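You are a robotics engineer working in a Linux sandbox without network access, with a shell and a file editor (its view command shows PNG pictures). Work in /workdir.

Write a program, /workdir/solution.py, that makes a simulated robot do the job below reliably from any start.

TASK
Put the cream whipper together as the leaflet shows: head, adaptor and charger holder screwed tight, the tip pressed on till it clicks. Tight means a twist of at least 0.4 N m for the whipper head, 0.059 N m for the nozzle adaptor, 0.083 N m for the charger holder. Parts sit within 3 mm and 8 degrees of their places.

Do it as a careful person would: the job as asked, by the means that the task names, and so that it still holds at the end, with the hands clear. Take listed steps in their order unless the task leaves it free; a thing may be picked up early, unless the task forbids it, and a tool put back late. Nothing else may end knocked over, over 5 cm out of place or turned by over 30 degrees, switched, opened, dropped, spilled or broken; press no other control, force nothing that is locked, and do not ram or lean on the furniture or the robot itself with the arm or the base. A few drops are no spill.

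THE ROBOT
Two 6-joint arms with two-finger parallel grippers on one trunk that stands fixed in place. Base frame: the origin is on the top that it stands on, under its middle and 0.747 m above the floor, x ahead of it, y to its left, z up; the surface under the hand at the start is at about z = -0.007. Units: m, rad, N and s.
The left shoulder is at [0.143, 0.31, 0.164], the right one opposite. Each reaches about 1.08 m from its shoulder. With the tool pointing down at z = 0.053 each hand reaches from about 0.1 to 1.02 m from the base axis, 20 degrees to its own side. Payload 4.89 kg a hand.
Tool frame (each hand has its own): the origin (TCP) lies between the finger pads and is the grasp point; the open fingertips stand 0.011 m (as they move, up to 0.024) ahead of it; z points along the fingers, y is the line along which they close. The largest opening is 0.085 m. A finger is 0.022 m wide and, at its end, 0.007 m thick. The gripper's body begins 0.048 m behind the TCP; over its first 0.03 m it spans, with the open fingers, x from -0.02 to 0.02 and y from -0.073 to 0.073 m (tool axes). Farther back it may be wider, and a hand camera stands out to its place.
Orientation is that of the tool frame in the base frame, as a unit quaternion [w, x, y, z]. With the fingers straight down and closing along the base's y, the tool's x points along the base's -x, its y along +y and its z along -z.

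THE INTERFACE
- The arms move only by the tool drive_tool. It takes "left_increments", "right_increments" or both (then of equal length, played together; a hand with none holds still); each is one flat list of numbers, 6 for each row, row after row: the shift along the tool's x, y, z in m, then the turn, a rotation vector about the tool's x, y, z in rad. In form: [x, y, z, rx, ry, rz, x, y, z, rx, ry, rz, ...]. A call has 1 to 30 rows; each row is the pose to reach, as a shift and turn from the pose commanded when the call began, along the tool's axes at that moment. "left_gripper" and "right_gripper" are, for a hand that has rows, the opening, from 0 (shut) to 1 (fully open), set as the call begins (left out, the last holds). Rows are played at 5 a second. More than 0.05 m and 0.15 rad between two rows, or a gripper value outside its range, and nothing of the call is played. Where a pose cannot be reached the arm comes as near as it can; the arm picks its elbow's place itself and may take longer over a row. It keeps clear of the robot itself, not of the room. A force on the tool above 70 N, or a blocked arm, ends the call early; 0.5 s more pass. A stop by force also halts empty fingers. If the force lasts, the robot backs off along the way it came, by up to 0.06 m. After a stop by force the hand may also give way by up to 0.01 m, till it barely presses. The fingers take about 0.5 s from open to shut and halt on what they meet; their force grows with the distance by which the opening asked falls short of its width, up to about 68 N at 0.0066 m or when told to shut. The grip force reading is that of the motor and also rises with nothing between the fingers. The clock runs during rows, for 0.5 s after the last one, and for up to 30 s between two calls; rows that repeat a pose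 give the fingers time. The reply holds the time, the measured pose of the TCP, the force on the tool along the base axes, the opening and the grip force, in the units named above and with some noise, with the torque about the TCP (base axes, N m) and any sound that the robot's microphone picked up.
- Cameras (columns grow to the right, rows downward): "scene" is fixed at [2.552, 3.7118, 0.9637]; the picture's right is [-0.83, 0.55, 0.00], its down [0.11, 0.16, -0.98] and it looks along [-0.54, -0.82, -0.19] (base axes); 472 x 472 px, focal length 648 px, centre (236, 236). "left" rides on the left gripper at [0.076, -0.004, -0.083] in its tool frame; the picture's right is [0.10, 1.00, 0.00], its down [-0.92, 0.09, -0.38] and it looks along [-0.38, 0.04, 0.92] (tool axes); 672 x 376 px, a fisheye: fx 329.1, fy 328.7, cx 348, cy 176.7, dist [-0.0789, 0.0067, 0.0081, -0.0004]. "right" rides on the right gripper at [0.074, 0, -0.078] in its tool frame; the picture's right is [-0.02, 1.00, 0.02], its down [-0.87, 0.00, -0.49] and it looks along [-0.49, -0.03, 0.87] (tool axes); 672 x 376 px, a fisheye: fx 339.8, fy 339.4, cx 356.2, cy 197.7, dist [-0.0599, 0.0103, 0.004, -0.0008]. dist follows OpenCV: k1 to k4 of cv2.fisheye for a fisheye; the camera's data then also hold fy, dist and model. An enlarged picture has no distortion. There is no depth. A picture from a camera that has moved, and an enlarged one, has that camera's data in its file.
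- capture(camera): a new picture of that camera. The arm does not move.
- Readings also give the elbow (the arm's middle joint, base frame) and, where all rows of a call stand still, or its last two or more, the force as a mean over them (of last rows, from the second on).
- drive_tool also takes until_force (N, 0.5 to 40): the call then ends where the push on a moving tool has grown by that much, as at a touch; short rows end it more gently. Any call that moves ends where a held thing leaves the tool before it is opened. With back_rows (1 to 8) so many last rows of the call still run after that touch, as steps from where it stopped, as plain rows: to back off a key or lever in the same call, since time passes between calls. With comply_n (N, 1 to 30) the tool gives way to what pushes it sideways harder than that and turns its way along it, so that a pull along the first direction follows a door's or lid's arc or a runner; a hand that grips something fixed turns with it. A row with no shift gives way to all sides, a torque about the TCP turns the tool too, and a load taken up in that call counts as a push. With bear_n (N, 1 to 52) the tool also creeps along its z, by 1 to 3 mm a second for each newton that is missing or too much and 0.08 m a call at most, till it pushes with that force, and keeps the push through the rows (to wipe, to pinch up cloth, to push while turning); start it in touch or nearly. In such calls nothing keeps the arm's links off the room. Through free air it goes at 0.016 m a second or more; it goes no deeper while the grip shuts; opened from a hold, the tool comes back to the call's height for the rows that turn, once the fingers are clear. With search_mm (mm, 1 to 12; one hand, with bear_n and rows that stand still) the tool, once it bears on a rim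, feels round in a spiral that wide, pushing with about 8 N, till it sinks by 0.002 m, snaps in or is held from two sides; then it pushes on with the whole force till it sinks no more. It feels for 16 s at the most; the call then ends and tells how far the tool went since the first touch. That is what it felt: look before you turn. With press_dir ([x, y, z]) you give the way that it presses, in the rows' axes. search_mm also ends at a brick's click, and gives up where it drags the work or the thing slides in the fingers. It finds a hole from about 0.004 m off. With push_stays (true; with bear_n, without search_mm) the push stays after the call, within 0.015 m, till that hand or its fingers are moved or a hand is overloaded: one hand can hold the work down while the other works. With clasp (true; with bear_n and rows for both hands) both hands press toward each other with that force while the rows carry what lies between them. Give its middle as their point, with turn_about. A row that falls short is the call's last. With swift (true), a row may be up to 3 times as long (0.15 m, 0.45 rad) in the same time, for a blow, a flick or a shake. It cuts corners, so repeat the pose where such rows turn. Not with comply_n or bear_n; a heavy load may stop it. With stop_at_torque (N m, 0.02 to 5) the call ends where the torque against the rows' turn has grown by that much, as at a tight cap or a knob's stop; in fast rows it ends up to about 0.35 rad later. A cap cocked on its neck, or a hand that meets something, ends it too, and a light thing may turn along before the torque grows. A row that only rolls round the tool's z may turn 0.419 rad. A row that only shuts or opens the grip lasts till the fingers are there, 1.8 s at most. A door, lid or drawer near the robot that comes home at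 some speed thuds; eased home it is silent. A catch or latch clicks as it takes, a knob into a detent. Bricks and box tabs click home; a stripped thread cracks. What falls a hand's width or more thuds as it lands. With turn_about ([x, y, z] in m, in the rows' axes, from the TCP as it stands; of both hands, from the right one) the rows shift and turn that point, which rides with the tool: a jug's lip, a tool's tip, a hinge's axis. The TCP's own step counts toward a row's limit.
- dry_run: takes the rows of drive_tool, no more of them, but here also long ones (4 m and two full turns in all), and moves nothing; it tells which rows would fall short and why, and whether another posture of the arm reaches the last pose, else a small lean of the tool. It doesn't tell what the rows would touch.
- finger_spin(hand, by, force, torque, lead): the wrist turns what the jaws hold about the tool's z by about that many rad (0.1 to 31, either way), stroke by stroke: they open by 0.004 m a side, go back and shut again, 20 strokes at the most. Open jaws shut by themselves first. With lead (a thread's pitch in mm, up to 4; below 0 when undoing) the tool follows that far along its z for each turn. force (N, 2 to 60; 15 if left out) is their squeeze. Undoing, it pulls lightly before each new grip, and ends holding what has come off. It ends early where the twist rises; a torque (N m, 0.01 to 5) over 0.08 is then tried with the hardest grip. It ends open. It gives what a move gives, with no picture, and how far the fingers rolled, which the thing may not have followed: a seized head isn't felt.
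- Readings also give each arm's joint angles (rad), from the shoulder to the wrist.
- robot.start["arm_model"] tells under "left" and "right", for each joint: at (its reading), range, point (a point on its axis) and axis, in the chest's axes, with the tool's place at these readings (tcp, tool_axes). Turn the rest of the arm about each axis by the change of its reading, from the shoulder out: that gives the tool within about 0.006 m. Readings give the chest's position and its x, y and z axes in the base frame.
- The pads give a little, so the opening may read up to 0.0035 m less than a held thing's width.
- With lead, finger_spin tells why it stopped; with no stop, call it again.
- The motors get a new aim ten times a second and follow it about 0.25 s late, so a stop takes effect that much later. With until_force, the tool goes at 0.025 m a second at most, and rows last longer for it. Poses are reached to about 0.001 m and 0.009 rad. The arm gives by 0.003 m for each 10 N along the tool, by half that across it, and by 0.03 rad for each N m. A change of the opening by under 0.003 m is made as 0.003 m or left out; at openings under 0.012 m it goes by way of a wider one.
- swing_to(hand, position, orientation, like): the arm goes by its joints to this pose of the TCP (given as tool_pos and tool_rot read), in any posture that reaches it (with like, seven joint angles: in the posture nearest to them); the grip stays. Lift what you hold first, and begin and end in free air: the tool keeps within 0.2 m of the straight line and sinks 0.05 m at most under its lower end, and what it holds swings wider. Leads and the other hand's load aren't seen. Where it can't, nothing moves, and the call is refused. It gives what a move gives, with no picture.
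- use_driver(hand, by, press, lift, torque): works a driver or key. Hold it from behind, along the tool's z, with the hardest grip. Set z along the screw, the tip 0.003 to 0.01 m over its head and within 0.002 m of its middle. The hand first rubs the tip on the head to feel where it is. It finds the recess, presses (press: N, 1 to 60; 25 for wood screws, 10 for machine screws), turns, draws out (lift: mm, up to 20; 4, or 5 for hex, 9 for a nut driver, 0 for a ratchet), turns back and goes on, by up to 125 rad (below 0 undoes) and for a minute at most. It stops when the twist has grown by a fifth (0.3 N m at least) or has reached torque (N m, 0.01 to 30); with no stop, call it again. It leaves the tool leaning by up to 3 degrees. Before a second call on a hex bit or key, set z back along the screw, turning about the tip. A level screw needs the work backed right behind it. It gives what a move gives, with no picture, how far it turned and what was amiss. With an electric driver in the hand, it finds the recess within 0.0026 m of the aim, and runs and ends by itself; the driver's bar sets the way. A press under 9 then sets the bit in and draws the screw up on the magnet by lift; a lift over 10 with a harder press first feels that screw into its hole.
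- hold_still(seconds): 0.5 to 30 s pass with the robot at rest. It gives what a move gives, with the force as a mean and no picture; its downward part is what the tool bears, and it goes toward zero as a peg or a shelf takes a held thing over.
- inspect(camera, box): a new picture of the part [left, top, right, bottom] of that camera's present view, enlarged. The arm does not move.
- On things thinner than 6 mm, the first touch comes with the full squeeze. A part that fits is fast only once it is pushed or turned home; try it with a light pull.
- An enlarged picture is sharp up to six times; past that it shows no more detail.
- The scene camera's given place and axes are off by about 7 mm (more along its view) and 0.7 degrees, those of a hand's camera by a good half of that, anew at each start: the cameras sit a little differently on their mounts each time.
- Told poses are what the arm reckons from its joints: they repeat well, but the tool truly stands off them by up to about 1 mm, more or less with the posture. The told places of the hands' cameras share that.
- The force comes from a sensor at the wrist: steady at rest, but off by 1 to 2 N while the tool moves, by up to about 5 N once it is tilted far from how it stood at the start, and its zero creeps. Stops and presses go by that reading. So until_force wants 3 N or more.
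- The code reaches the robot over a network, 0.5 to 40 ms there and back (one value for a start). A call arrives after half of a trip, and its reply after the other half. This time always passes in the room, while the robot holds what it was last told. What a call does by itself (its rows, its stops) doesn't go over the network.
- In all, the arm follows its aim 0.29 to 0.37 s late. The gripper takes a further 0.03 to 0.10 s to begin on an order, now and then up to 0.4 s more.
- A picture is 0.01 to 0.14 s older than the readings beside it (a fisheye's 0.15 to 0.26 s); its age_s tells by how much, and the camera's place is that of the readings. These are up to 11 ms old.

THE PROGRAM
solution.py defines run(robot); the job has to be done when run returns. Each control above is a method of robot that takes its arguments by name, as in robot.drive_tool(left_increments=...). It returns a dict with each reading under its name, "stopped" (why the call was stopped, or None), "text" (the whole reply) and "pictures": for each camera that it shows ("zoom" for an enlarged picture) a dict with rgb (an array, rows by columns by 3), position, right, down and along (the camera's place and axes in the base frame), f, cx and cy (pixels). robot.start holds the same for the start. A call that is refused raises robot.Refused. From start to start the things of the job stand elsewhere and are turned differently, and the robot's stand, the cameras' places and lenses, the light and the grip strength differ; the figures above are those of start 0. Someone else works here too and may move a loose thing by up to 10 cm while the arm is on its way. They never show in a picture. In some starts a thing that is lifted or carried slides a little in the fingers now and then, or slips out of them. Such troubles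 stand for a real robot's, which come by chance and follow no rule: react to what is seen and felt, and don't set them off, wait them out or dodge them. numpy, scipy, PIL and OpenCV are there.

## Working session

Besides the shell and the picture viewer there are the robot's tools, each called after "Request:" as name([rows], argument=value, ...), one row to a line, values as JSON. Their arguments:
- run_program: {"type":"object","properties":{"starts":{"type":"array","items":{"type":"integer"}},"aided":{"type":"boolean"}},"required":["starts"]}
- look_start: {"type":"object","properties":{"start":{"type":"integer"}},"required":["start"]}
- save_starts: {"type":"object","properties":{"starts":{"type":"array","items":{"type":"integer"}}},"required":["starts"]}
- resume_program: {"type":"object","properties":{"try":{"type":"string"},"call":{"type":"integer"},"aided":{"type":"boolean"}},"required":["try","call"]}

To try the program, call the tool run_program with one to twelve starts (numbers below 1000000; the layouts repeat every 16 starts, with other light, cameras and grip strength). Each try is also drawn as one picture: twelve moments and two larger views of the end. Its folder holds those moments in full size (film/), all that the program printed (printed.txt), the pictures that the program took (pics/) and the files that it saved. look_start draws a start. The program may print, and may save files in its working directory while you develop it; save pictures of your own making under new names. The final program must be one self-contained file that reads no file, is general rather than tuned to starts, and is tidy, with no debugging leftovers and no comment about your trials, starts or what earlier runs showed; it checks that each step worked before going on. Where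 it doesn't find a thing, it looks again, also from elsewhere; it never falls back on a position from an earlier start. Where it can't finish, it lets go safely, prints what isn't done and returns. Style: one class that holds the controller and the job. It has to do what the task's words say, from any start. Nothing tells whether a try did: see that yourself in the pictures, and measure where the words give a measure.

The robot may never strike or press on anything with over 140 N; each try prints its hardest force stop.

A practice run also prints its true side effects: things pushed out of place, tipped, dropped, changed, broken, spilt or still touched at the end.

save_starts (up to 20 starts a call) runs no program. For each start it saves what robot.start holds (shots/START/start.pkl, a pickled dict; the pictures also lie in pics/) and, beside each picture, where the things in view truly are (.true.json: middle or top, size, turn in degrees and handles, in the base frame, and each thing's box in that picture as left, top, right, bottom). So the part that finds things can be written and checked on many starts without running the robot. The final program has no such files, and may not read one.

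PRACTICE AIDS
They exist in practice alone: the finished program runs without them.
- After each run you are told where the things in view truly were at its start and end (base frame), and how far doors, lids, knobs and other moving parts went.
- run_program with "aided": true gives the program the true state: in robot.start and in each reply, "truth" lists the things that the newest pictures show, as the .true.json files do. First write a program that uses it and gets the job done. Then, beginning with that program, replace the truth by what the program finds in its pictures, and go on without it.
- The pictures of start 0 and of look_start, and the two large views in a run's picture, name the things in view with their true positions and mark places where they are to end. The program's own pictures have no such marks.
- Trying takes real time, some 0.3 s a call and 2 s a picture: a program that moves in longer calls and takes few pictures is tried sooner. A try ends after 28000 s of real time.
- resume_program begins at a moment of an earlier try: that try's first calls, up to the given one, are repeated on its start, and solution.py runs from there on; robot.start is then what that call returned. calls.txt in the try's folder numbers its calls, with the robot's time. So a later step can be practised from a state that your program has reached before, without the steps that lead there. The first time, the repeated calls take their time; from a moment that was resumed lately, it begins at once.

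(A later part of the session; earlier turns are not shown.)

View /workdir/dbg/a.png

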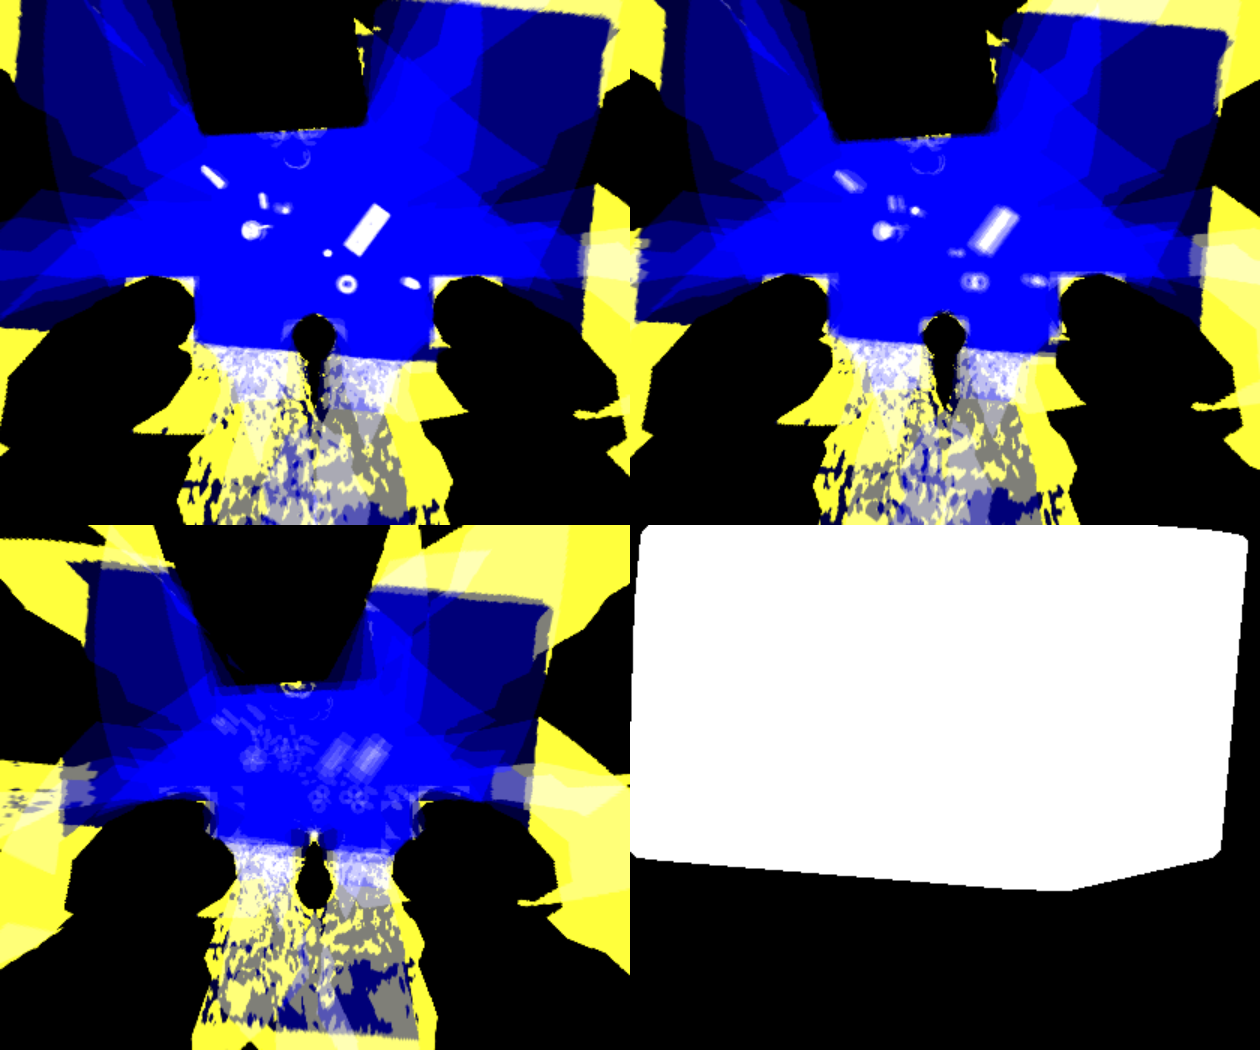

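```bash
cd /workdir; cp /tmp/30_find_before.py src/30_find.py; wc -l src/*.py; cat src/00_head.py; cat src/10_robot.py
```

```text
   154 src/00_head.py
   439 src/10_robot.py
   272 src/20_vision.py
   339 src/30_find.py
   298 src/40_handle.py
   358 src/45_act.py
   150 src/50_job.py
  2010 total
"""Puts a cream whipper together with two arms: one steadies the bottle, the other fits the parts."""
import itertools
from types import SimpleNamespace

import cv2
import numpy as np
from scipy import ndimage
from scipy.sparse.csgraph import dijkstra
from scipy.spatial.distance import cdist
from scipy.spatial.transform import Rotation

MM = 0.001
UP = np.array([0.0, 0.0, 1.0])
HANDS = ("left", "right")
OTHER = {"left": "right", "right": "left"}

# The right arm; the left one is its mirror image.
MIRROR = {"left": np.array([1.0, -1.0, 1.0]), "right": np.ones(3)}
SHOULDER = np.array([0.06, -0.42, 0.164])
UPPER_ARM, FOREARM, WRIST_SIDE, WRIST_LINK, HAND_LENGTH = 0.425, 0.392, 0.134, 0.1, 0.2423
THICKEST = 0.062
JOINT_LOW = np.array([-1.6, -1.5, 0.25, -1.05, 0.3, -2.98])
JOINT_HIGH = np.array([2.3, 1.85, 2.78, 4.65, 2.84, 2.98])
JOINT_WEIGHT = np.array([1, 1, 1, 0.5, 0.5, 0.3])
OPEN = 0.085
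JAW_PLAY = 0.012
TIP_GIVE = 0.7 * MM
STAND_OFF = 0.055
RIM_HEIGHT = 0.1
HOLD_HEIGHT, HOLD_SHORT = 0.072, 0.012
MIDDLE = np.array([0.35, 0.0, 0.0])
LOOKOUT = np.array([0.24, -0.15, 0.38])
PICTURE = np.array([672, 376])
ATTEMPTS = 16
STROKES = 500

# The cells of the maps that are made of the table.
CELL = 0.004
MAP = np.dstack(np.meshgrid(np.arange(-0.5, 0.9, CELL), np.arange(-0.84, 0.84, CELL), [0.0], indexing="ij"))

# Half sections of the round things, upright as they go on the whipper: (radius, height) in mm.
# All sizes share one scale, which is measured.
PROFILES = {
    "bottle": [(0, 0), (28.5, 0), (28.5, 95), (27.6, 101), (22, 107.5), (22, 122), (19.2, 122), (19.2, 20), (0, 20)],
    "gasket": [(14.03, 0), (17.6, 0), (18.3, 6.5), (22, 6.5), (22, 9.4), (14.03, 9.4)],
    "head": [(23, 0), (27.1, 0), (27.1, 23.5), (24.9, 26.5), (0, 26.5), (0, 18), (23, 18)],
    "piston": [(0, 0), (2.9, 0), (3.65, 0.9), (3.65, 10), (5.72, 10), (5.72, 20.7), (4.9, 21.7), (1.85, 21.7),
               (1.85, 19), (0, 19)],
    "adaptor": [(6.9, 0), (8.7, 0), (9.5, 0.9), (9.5, 28.1), (8.7, 29), (4.05, 29), (4.05, 37.2), (3.3, 38), (2, 38),
                (2, 26), (6.9, 26)],
    "charger": [(0, 0), (3.3, 0), (3.95, 0.7), (3.95, 11.3), (6.7, 15), (8.45, 20), (8.45, 51.5), (7.3, 56.2),
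                (4, 59.9), (0, 61)],
    "holder": [(9.6, 0), (12.35, 0), (12.35, 64), (11.3, 69.3), (7, 72), (0, 72), (0, 66), (9.6, 62)],
    "tip": [(5.2, 0), (7.55, 0), (7.55, 13.3), (6.8, 17), (8, 24.7), (7.65, 31), (5.2, 39.6), (3.6, 39.6), (4.2, 1.2)],
    "valve port": [(0, 26), (6.2, 26), (6.2, 37), (5.67, 39.65), (4.8, 39.65), (4.1, 38), (4.1, 28), (0, 28)],
    "gas port": [(0, 26), (9, 26), (9, 35), (8.3, 37.8), (5.9, 37.8), (4.4, 35.8), (4.4, 27), (0, 27)],
    "lever": [(0, 0), (3.8, 0), (3.8, 15.5), (0, 15.5)],
}
PARTS = ("bottle", "gasket", "head", "piston", "adaptor", "charger", "holder", "tip")
PORTS = {"valve port": -16.05, "gas port": 15.05}
LEVER = np.array([(0, 13, 28.5), (0, 28, 29.5), (0, 40.5, 21), (0, 47.3, 5.3)])

# How much of a part's outline must be found for it to count as seen.
LEAST_FIT = {"bottle": 0.2, "gasket": 0.3, "head": 0.2, "piston": 0.17, "adaptor": 0.17, "charger": 0.17,
             "holder": 0.17, "tip": 0.17}

# Heights on a part in mm: the lowest that the fingertips may come, and the band that the pads can hold.
GRIPS = {"bottle": (77, 70, 96), "gasket": (4.3, 3, 9.4), "head": (6, 0, 23.5), "piston": (13, 10, 20.7),
         "adaptor": (13, 1, 28), "charger": (34, 20, 51.5), "holder": (44, 30, 64), "tip": (17, 20, 33)}

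# What a part goes on, and in mm from that: its axis' offset, and the heights of its foot where it
# can first touch, where it rests by itself, and where it is home.
SEATS = {"gasket": ("bottle", 0, 122, 120, 115.5), "head": ("bottle", 0, 125, 119, 110.4),
         "piston": ("head", -16.05, 39.7, 29.6, 29.6), "adaptor": ("head", -16.05, 51.3, 32.5, 26),
         "charger": ("head", 15.05, 37.8, 25.6, 25.6), "holder": ("head", 15.05, 86.6, 34, 26.2),
         "tip": ("head", -16.05, 64, 60, 55)}

# The twist in N m from which a part counts as tight.
TWISTS = {"head": 0.4, "adaptor": 0.059, "holder": 0.083}

# The forces in N with which the other parts are pushed home, one after the other.
PUSHES = {"gasket": (32, 50), "piston": (32, 50), "charger": (10,), "tip": (32, 50, 52)}

# How far from upright, in degrees, a part may be put down on the table, the best first.
TILTS = dict.fromkeys(PARTS, (0, 90)) | {"gasket": (0, 30, 60, 75, 85), "head": (0, 20, 40, 90)}


def unit(v):
    return np.asarray(v, float) / np.linalg.norm(v, axis=-1, keepdims=True)


def heading(angle):
    return np.stack([np.cos(angle), np.sin(angle), np.zeros_like(angle, dtype=float)], -1)


def pose(position, z=UP, x=(1.0, 0.0, 0.0)):
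    """Frames at a position with the given z axis and an x axis as near to x as can be."""
    position, z, x = np.broadcast_arrays(np.asarray(position, float), unit(z), np.asarray(x, float))
    y = unit(np.cross(z, x))
    frames = np.zeros(z.shape[:-1] + (4, 4))
    frames[..., :3, :] = np.stack([np.cross(y, z), y, z, position], -1)
    frames[..., 3, 3] = 1
    return frames


def motion(shift=(0, 0, 0), turn=(0, 0, 0)):
    frame = np.eye(4)
    frame[:3, :3] = Rotation.from_rotvec(turn).as_matrix()
    frame[:3, 3] = shift
    return frame


def step_between(a, b):
    """The shift and turn that lead from frame a to frame b, along the axes of a."""
    change = np.linalg.inv(a) @ b
    return np.concatenate([change[..., :3, 3], Rotation.from_matrix(change[..., :3, :3]).as_rotvec()], -1)


def shifted(frame, shift):
    frame = frame.copy()
    frame[..., :3, 3] += shift
    return frame


def placed(frame, points):
    return np.asarray(points, float) @ frame[:3, :3].T + frame[:3, 3]


def seen_from(frame, points):
    return (np.asarray(points, float) - frame[:3, 3]) @ frame[:3, :3]


def grid(*axes):
    return np.stack(np.meshgrid(*axes, indexing="ij"), -1).reshape(-1, len(axes)).astype(float)


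def plan_distance(points, a, b):
    """Seen from above, how far points are from each of the lines from a to b."""
    offsets, spans = (points - a[:, None])[..., :2], (b - a)[:, None, :2]
    part = np.clip(np.sum(offsets * spans, 2) / (np.sum(spans * spans, 2) + 1e-12), 0, 1)
    return np.linalg.norm(offsets - part[..., None] * spans, axis=2)


def from_shoulder(hand, points):
    """Seen from above, how far points are from an arm's shoulder."""
    return np.linalg.norm((points - SHOULDER * MIRROR[hand])[..., :2], axis=-1)


def beads(a, b, radius):
    """Balls (x, y, z, radius) that fill a rod from a to b."""
    count = int(np.linalg.norm(np.subtract(b, a)) / radius * 1.5) + 2
    return np.column_stack([np.linspace(a, b, count), np.full(count, radius)])


MAST = np.vstack([beads((0, 0, 0), (0, 0, 0.03), 0.057), beads((0, 0, 0.08), (-0.09, 0, 0.1), 0.048),
                  beads((-0.04, 0, 0.1), (-0.13, 0, 0.85), 0.042)])


class WhipperAssembler:
    """The controller and the job."""

    def __init__(self, robot):
        self.robot = robot
        self.reading = dict(robot.start)
        self.held = {hand: None for hand in HANDS}
        self.worker = self.helper = self.hold = self.site = None
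        self.parts, self.last_seen = {}, {}
        self.fitted = {"bottle": np.eye(4)}
        self.random = np.random.default_rng(0)
        self.variety = 0.0
        self.clicked = False
        self.scale = 1.05
        self.table = -0.005
        self.edge_distance = np.zeros(MAP.shape[:2])
        self.walls = []
        self.leaflet = np.zeros((0, 4))
        self.clutter = np.zeros((0, 4))
        self.lens, self.told_mount, self.mount, self.table_tone = {}, {}, {}, {}
        self.sections = {name: self.section(profile) for name, profile in PROFILES.items()}
        for hand in HANDS:
            picture = robot.start["pictures"].get(hand) or self.call("capture", camera=hand)["pictures"][hand]
            self.lens[hand] = {key: picture[key] for key in ("f", "fy", "cx", "cy", "dist") if key in picture}
            camera = pose(picture["position"], picture["along"], picture["right"])
            self.told_mount[hand] = self.mount[hand] = np.linalg.inv(self.tool(hand)) @ camera

    # ------------------------------------------------------------------ readings and plain moves

    def call(self, control, **arguments):
        reply = getattr(self.robot, control)(**arguments)
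        self.reading.update(reply)
        self.clicked |= "snap" in reply["text"] or "click" in reply["text"]
        return reply

    def tool(self, hand):
        turn = Rotation.from_quat(np.roll(self.reading[hand + "_tool_rot"], -1))
        return motion(self.reading[hand + "_tool_pos"], turn.as_rotvec())

    def joints(self, hand):
        return np.delete(self.reading[hand + "_joint angles"], 2)

    def width(self, hand):
        return self.reading[hand + "_grip_width"]

    def twist(self, hand):
        return self.reading[hand + "_ft_torque"][2]

    @staticmethod
    def roll_left(hand, q):
        """How far a wrist can still turn clockwise."""
        return JOINT_HIGH[5] - q[..., 5] * MIRROR[hand][1]

    def drive(self, hand, rows, opening=None, **options):
        options[hand + "_increments"] = np.round(rows, 6).ravel().tolist()
        if opening is not None:
            options[hand + "_gripper"] = float(np.clip(opening / OPEN, 0, 1))
        return self.call("drive_tool", **options)

    def set_jaws(self, hand, opening):
        self.drive(hand, np.zeros((1, 6)), opening)

    def rest(self):
        self.call("hold_still", seconds=0.5)

    def slide(self, hand, goal, speed=0.1, **options):
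        """Moves the tool along a straight line."""
        step = step_between(self.tool(hand), goal)
        count = max(np.linalg.norm(step[:3]) * 5 / speed, np.linalg.norm(step[3:]) / 0.13)
        count = int(np.clip(np.ceil(count), 1, 30))
        return self.drive(hand, np.outer(np.arange(1, count + 1) / count, step), **options)

    def lower(self, hand, distance, speed=0.1, **options):
        return self.slide(hand, shifted(self.tool(hand), -UP * distance), speed, **options)

    def withdraw(self, hand, shift):
        """Moves an empty hand away and tells whether it got there; a call ends where the fingers part from a thing."""
        goal = shifted(self.tool(hand), shift)
        if self.slide(hand, goal)["stopped"]:
            self.slide(hand, goal)
        return np.linalg.norm((goal - self.tool(hand))[:3, 3]) < 5 * MM

    def touch(self, hand, distance, speed=0.012):
        """Lowers the tool until it meets something; tells whether it did."""
        return bool(self.lower(hand, distance, speed, until_force=4)["stopped"])

    def press(self, hand, force, rows=8, **options):
        """Bears straight down."""
        way = (-UP @ self.tool(hand)[:3, :3]).tolist()
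        return self.drive(hand, np.zeros((rows, 6)), bear_n=force, press_dir=way, **options)

    def align(self, hand, goal, tolerance=0.35 * MM):
        """Moves along a straight line and takes out what the arm leaves over sideways."""
        if self.slide(hand, goal)["stopped"] or np.linalg.norm((goal - self.tool(hand))[:3, 3]) > 3 * MM:
            raise RuntimeError(f"the {hand} hand did not get there")
        for _ in range(6):
            tool = self.tool(hand)
            miss = (goal - tool)[:3, 3] * [1, 1, 0]
            if np.linalg.norm(miss) < tolerance:
                break
            self.drive(hand, [np.r_[0.7 * miss @ tool[:3, :3], 0, 0, 0]] * 2)
            tolerance += 0.04 * MM

    def turn(self, hand, centre, angle, sink=0.0, **options):
        """Turns the tool clockwise about the vertical through a point."""
        tool = self.tool(hand)
        down, count = -UP @ tool[:3, :3], int(np.ceil(abs(angle) / 0.1))
        rows = np.outer(np.arange(1, count + 1) / count, np.r_[down * sink, down * angle])
        return self.drive(hand, rows, turn_about=seen_from(tool, centre).tolist(), **options)

    def roll(self, hand, angle, opening=None):
        """Turns the wrist clockwise."""
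        count = int(np.ceil(abs(angle) / 0.4))
        return self.drive(hand, np.outer(np.arange(1, count + 1) / count, (0, 0, 0, 0, 0, angle)), opening)

    def follow(self, hand, route):
        """Plays a finely sampled route of joint angles as rows."""
        frames = self.skeleton(hand, route)[0]
        steps = step_between(frames[:-1], frames[1:])
        effort = np.max([np.linalg.norm(steps[:, :3], axis=1) / 0.04, np.linalg.norm(steps[:, 3:], axis=1) / 0.11,
                         np.abs(np.diff(route, axis=0)).max(1) / 0.15], axis=0)
        effort = np.concatenate([[0], np.cumsum(effort + 1e-9)])
        marks = np.linspace(0, effort[-1], int(np.ceil(effort[-1])) + 1)[1:]
        route = np.column_stack([np.interp(marks, effort, q) for q in route.T])
        route[:, 4] = np.copysign(np.maximum(np.abs(route[:, 4]), 0.025), route[:, 4])
        frames = self.skeleton(hand, route)[0]
        for first in range(0, len(frames), 18):
            chunk = frames[first:first + 18]
            reply = self.drive(hand, step_between(self.tool(hand), chunk))
            if reply["stopped"] or np.linalg.norm(self.tool(hand)[:3, 3] - chunk[-1, :3, 3]) > 0.008:
                raise RuntimeError(f"the {hand} arm did not get through")
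        if np.abs(self.joints(hand) - route[-1]).max() > 0.2:
            raise RuntimeError(f"the {hand} arm took another posture")

    # ------------------------------------------------------------------ the arms' geometry

    @staticmethod
    def skeleton(hand, q):
        """Tool frames and links (start, end, radius that the arms keep clear) for rows of joint angles."""
        q = np.atleast_2d(q)
        ahead, side = heading(q[:, 0]), heading(q[:, 0] + np.pi / 2)

        def leaning(angle):
            return np.sin(angle)[:, None] * ahead + np.cos(angle)[:, None] * UP

        pitch = q[:, 1] + q[:, 2] - q[:, 3]
        shoulder = np.tile(SHOULDER, (len(q), 1))
        elbow = shoulder + UPPER_ARM * leaning(q[:, 1])
        wrist = elbow + FOREARM * leaning(q[:, 1] + q[:, 2])
        link = leaning(pitch + np.pi / 2)
        knuckle = wrist + WRIST_SIDE * side
        centre = knuckle + WRIST_LINK * link
        z = np.sin(q[:, 4:5]) * leaning(pitch + np.pi) + np.cos(q[:, 4:5]) * side
        x = -link * np.cos(q[:, 5:]) - np.cross(z, link) * np.sin(q[:, 5:])
        links = [(shoulder - 0.13 * UP, shoulder, 0.1),
                 (shoulder + 0.04 * side, shoulder + 0.15 * side, 0.088),
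                 (shoulder + 0.15 * side, elbow + 0.15 * side, 0.076),
                 (elbow + 0.02 * side, elbow + 0.16 * side, 0.095),
                 (elbow + 0.007 * side, wrist + 0.007 * side, 0.058),
                 (wrist - 0.005 * side, wrist + 0.08 * side, 0.064),
                 (knuckle - 0.022 * link, centre, 0.042),
< truncated lines 329-342 >
... base = np.arctan2(centre[:, 1], centre[:, 0]) - np.arcsin(WRIST_SIDE / radius)
            ahead, side = heading(base), heading(base + np.pi / 2)
            pitch = np.arctan2(-flip * np.sum(z * ahead, 1), -flip * z[:, 2])
            link = np.cos(pitch)[:, None] * ahead - np.sin(pitch)[:, None] * UP
            wrist = centre - WRIST_LINK * link
            out, up = np.sum(wrist * ahead, 1), wrist[:, 2]
            elbow = np.arccos((out ** 2 + up ** 2 - UPPER_ARM ** 2 - FOREARM ** 2) / (2 * UPPER_ARM * FOREARM))
            lift = np.arctan2(out, up) - np.arctan2(FOREARM * np.sin(elbow), UPPER_ARM + FOREARM * np.cos(elbow))
            roll = np.arctan2(-np.sum(x * np.cross(z, link), 1), -np.sum(x * link, 1))
            q = np.column_stack([base, lift, elbow, lift + elbow - pitch, np.arccos(np.sum(z * side, 1)), roll])
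            q[~(np.all((q >= JOINT_LOW) & (q <= JOINT_HIGH), 1) & (radius > 0.17))] = np.nan
        q[:, 4] *= flip
        return q

    @staticmethod
    def fingertip(opening):
        """How far the fingertips stand ahead of the tool's origin."""
        return np.sqrt(0.0572 ** 2 - (opening / 2 - 0.0055) ** 2) - 0.0323

    def hand_boxes(self, hand, opening, closed=None):
        """The hand as boxes (low corner, high corner), with the fingers anywhere from opening to closed."""
        opening = min(opening, OPEN)
        closed = opening if closed is None else closed
        inner, outer = closed / 2, opening / 2
        near, far = self.fingertip(opening), self.fingertip(closed)
        finger = np.array([[(-0.011, inner, near - 0.038), (0.011, outer + 0.0075, far)],
                           [(-0.008, inner, near - 0.038), (0.008, outer + 0.014, far - 0.004)],
                           [(-0.0135, inner, near - 0.055), (0.0135, outer + 0.031, far - 0.041)],
                           [(-0.0195, inner + 0.003, near - 0.065), (0.0195, outer + 0.016, far - 0.038)]])
        twin = np.sort(finger * [1, -1, 1], axis=1)
        camera = placed(self.mount[hand], (0, 0, -0.016))
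        body = [[(-0.02, -0.074, -0.1), (0.02, 0.074, -0.048)],
                [(-0.038, -0.044, -0.13), (0.038, 0.044, -0.1)],
                [(-0.056, -0.018, -0.124), (-0.03, 0.018, -0.085)],
                [camera - 0.018, camera + 0.018]]
        return np.concatenate([finger, twin, body])

    def arm_balls(self, hand, q=None, opening=None):
        frames, links = self.skeleton(hand, self.joints(hand) if q is None else q)
        balls = [beads(a[0], b[0], radius + 0.008) for a, b, radius in links]
        for low, high in self.hand_boxes(hand, self.width(hand) if opening is None else opening):
            radius = min(0.012, np.min(high - low) / 2)
            axes = [np.linspace(a + radius, b - radius, int((b - a) / 0.02) + 1) for a, b in zip(low, high)]
            points = placed(frames[0], grid(*axes))
            balls.append(np.column_stack([points, np.full(len(points), radius + 0.004)]))
        return np.vstack(balls)

    def profile(self, name):
        return np.array(PROFILES[name]) * MM * self.scale

    def radius(self, name):
        return self.profile(name)[:, 0].max()

    def length(self, name):
        return self.profile(name)[:, 1].max()

    def middle(self, name, frame):
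        return placed(frame, UP * self.length(name) / 2)

    def part_balls(self, name, frame):
        radius, length = self.radius(name), self.length(name)
        if radius < 0.018:
            balls = beads(UP * radius * 0.5, UP * (length - radius * 0.6), radius * 1.05)
        else:
            small = min(length / 2, 0.01)
            heights = np.linspace(small, length - small, int(length / 0.012) + 1)
            radii = np.where(heights > 0.108 * self.scale, self.radius("gasket"), radius) - small
            ring = heading(np.arange(14) * np.pi / 7)
            balls = np.array([(*(r * way + h * UP), small * 1.1) for r, h in zip(radii, heights) for way in ring])
        if name == "head":
            extras = [beads(a, b, 5) for a, b in zip(LEVER, LEVER[1:])]
            extras += [(PORTS["valve port"], 0, 33, 7), (PORTS["gas port"], 0, 30, 9.5)]
            balls = np.vstack([balls, np.vstack(extras) * MM * self.scale])
        return np.column_stack([placed(frame, balls[:, :3]), balls[:, 3]])

    def surroundings(self, without=()):
        """Balls that fill all that stands on the table, but for the robot and the named parts."""
        carried = [grip.name for grip in self.held.values() if grip and grip.carried]
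        balls = [self.leaflet, self.clutter]
        balls += [self.part_balls(name, frame) for name, frame in self.parts.items()
                  if name not in without and name not in carried]
        return np.vstack(balls)

    def obstacles(self, hand, without=()):
        return np.vstack([self.surroundings(without), self.arm_balls(OTHER[hand])])

    def floor(self, points):
        """The height of the table, or of an arm's foot plate, under points."""
        on_plate = (np.abs(points[..., 0] - SHOULDER[0]) < 0.093) & (np.abs(np.abs(points[..., 1]) + SHOULDER[1]) < 0.093)
        return self.table + 0.012 * on_plate

    def clearance(self, hand, q, balls, opening=None, closed=None, load=None, table_slack=0.0):
        """The room that is left round an arm for each row of joint angles, up to 0.05 m; below 0 it touches."""
        q = np.atleast_2d(q)
        result = np.full(len(q), -1.0)
        valid = ~np.isnan(q[:, 0])
        if not valid.any():
            return result
        frames, links = self.skeleton(hand, q[valid])
        boxes = self.hand_boxes(hand, self.width(hand) if opening is None else opening, closed)
        balls = np.vstack([MAST, balls])
        centres, radii = balls[:, :3], balls[:, 3]
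        squares = np.sum(centres ** 2, 1)

        def to_base(points):
            return np.einsum("nij,kj->nki", frames[:, :3, :3], points) + frames[:, None, :3, 3]

        def squared_distance(a):
            return np.maximum(squares - 2 * a @ centres.T + np.sum(a * a, 1)[:, None], 0)

        corners = np.vstack([grid(*box.T) for box in boxes])
        slack, corners = table_slack * (corners[:, 2] > 0), to_base(corners)
        gaps = [np.full(len(frames), 0.05), (corners[..., 2] - self.floor(corners) + slack).min(1)]
        gaps += [distance - (corners @ normal).max(1) for normal, distance in self.walls]
        for a, b, radius in links[1:]:
            span = np.linalg.norm(b[0] - a[0])
            along = (b - a) @ centres.T / span - np.sum(a * (b - a), 1)[:, None] / span
            nearest = np.clip(along, 0, span)
            distance = np.sqrt(np.maximum(squared_distance(a) - nearest * (2 * along - nearest), 0))
            distance[:, :len(MAST)] += max(radius - THICKEST, 0)
            gaps.append((distance - radii).min(1) - radius - 0.006)
            gaps.append(np.minimum(a[:, 2], b[:, 2]) - radius - self.table - 0.015)
            gaps += [d - np.maximum(a @ normal, b @ normal) - min(radius, THICKEST) for normal, d in self.walls]
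        outer = np.concatenate([corners] + [np.stack([a, (a + b) / 2, b], 1) for a, b, _ in links[5:]], 1)
        padding = np.r_[np.full(corners.shape[1], 0.004), np.full(9, 0.045)]
        for index, (a, b, radius) in enumerate(links[:5]):
            count = corners.shape[1] if index == 4 else len(padding)
            offset, span = outer[:, :count] - a[:, None], (b - a)[:, None]
            part = np.clip(np.sum(offset * span, 2) / np.sum(span * span, 2), 0, 1)
            gaps.append((np.linalg.norm(offset - part[..., None] * span, axis=2) - padding[:count]).min(1) - radius)
        gap = np.min(gaps, 0)
        rows, near = np.nonzero(squared_distance(to_base([(0.02, 0, -0.06)])[:, 0]) < (radii + 0.15) ** 2)
        local = np.einsum("nji,nj->ni", frames[rows, :3, :3], centres[near] - frames[rows, :3, 3])
        for low, high in boxes:
            np.minimum.at(gap, rows, np.linalg.norm(local - np.clip(local, low, high), axis=1) - radii[near])
        if load is not None:
            for point, radius in zip(to_base(load[:, :3]).transpose(1, 0, 2), load[:, 3]):
                gap = np.minimum(gap, (np.sqrt(squared_distance(point)) - radii).min(1) - radius)
                gap = np.minimum(gap, point[:, 2] - radius - self.floor(point) + table_slack)
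        result[valid] = gap
        return result

    def load(self, hand):
        grip = self.held[hand]
        return self.part_balls(grip.name, grip.frame) if grip else None

    # ------------------------------------------------------------------ routes

    @staticmethod
    def joint_line(a, b):
        return np.linspace(a, b, int(np.max(np.abs(b - a) * JOINT_WEIGHT) / 0.025) + 2)

    def straight_line(self, hand, q, shift):
        steps = np.linspace(0, 1, int(np.linalg.norm(shift) / 0.012) + 2)[1:, None] * shift
        frames = shifted(np.tile(self.skeleton(hand, q)[0], (len(steps), 1, 1)), steps)
        return np.vstack([q, self.solve(hand, frames, np.sign(q[4]))])

    @staticmethod
    def trackable(q):
        """Whether the arm keeps to a route of joint angles when it is given the tool's poses."""
        lift, elbow, wrist, bend = q.T[1:5]
        out = UPPER_ARM * np.sin(lift) + FOREARM * np.sin(lift + elbow) + WRIST_LINK * np.cos(lift + elbow - wrist)
        change = np.abs(q[-1] - q[0])
        return out.min() >= min(0.09, out[0]) and (np.abs(bend).min() > 0.15 or change[4] > 0.4 * change.max())

    def waypoints(self, a, b, count):
        """Postures scattered round the way from a to b, some near it and some far off."""
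        spread = np.linspace(0.3, 2, count)[:, None] * [0.5, 0.4, 0.5, 0.3, 0.4, 0.6]
        offsets = self.random.normal(size=(count, 6)) * spread
        offsets[:, 3] += offsets[:, 1] + offsets[:, 2]
        q = a + (b - a) * np.clip(self.random.uniform(-0.3, 1.3, (count, 6)), 0, 1) + offsets
        unflipped = np.where(np.arange(6) == 4, np.abs(q), q)
        return q[np.all((unflipped > JOINT_LOW) & (unflipped < JOINT_HIGH), 1)]

    def shortest_way(self, starts, goals, between, passable):
        """The indices of a start and a goal, and the shortest passable route from one to the other; or None."""
        nodes = np.vstack([starts, goals, between])
        costs = np.linalg.norm((nodes[:, None] - nodes) * JOINT_WEIGHT, axis=2) + 0.2
        first, ends = np.arange(len(starts)), np.arange(len(goals)) + len(starts)
        costs[first] += costs[0, first, None]
        costs[:, ends] += costs[ends[0], ends]
        for _ in range(600):
            totals, previous, _ = dijkstra(costs, indices=first, min_only=True, return_predecessors=True)
            path = [ends[np.argmin(totals[ends])]]
            if np.isinf(totals[path[0]]):
                break
            while previous[path[0]] >= 0:
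                path.insert(0, previous[path[0]])
            lines = {(a, b): self.joint_line(nodes[a], nodes[b]) for a, b in zip(path, path[1:])}
            blocked = [edge for edge, line in lines.items() if not passable(line)]
            if not blocked:
                return path[0], path[-1] - len(starts), np.vstack(list(lines.values()))
            costs[tuple(np.transpose(blocked))] = np.inf
        return None

    def plan(self, hand, start, goal, balls, low=False):
        """A free route between two postures: up, across and down; None if there is none."""
        load = self.load(hand)
        heights = self.skeleton(hand, [start, goal])[0][:, 2, 3]
        room = self.clearance(hand, [start, goal], balls, load=load)
        if room[1] < 0:
            return None

        def legs(end):
            lowest = heights.min() if low else max(heights.min(), self.table + 0.17)
            found = {}
            for rise in lowest - heights[end] + np.array([0, 0.05, 0.1, 0.16, 0.24, 0.34]):
                line = self.straight_line(hand, (start, goal)[end], UP * max(rise, 0))
                free = self.clearance(hand, line, balls, load=load) >= min(room[end], wanted / 2) - MM
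                count = max(np.argmin(np.append(free, False)), 1)
                found.setdefault(count, line[:count])
            return list(found.values())

        def passable(line):
            if not self.trackable(line) or self.clearance(hand, line[::5], balls, load=load).min() < min(room[0], 0) - MM:
                return False
            gap = self.clearance(hand, line, balls, load=load)
            ramp = np.arange(len(gap)) * 0.0005 - 0.002
            return np.all(gap >= np.minimum(wanted, np.minimum(gap[0] + ramp, gap[-1] + ramp[::-1])))

        stages = [(0.04, 30)] * (self.variety > 0) + [(0.02, 0)] + [(0.008, 0)] * low + [(0.02, 150), (0.008, 300)]
        for wanted, count in stages:
            ups, downs = legs(0), legs(1)
            between = self.waypoints(ups[-1][-1], downs[-1][-1], count)
            between = between[self.clearance(hand, between, balls, load=load) > wanted]
            way = self.shortest_way([up[-1] for up in ups], [down[-1] for down in downs], between, passable)
            if way:
                return np.vstack([ups[way[0]], way[2], downs[way[1]][::-1]])
        return None

    def travel(self, hand, goal, low=False):
        """Takes the arm to a tool frame or to joint angles; False if no free route leads there."""
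        goal = self.solve(hand, goal)[0] if np.ndim(goal) == 2 else goal
        route = None if np.isnan(goal[0]) else self.plan(hand, self.joints(hand), goal, self.obstacles(hand), low)
        if route is not None:
            self.follow(hand, route)
        return route is not None

    def go(self, hand, goal, low=False):
        if not self.travel(hand, goal, low):
            raise RuntimeError(f"the {hand} arm found no free way")

    def parking(self, hand, point=MIDDLE):
        """A posture with the arm drawn up and turned away from a point where the other one works."""
        postures = np.array([(base, -0.2, 0.95, 0.75, np.pi / 2, 0.0) for base in np.linspace(-1.5, 1.2, 10)])
        column = beads(np.r_[point[:2], 0], np.r_[point[:2], 0.4], 0.15)
        merit = (10 * np.minimum(self.clearance(hand, postures, self.surroundings(), OPEN), 0.03)
                 + self.clearance(hand, postures, column, OPEN) - 0.02 * np.abs(postures[:, 0] + 0.3))
        return postures[np.argmax(merit)]

    def park(self, hand, point=MIDDLE):
        """Takes an idle arm out of the way, after the other one if that bars its way."""
        posture, other = self.parking(hand, point), OTHER[hand]
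        if self.held[hand] or np.abs(self.joints(hand) - posture).max() < 0.03 or self.travel(hand, posture):
            return
        if not self.held[other] and self.travel(other, self.parking(other)):
            self.travel(hand, posture)

    def standing_by(self, hand, point=MIDDLE):
        """Balls that fill an arm as it stands while the other one works at a point."""
        return self.arm_balls(hand, None if self.held[hand] else self.parking(hand, point))
```

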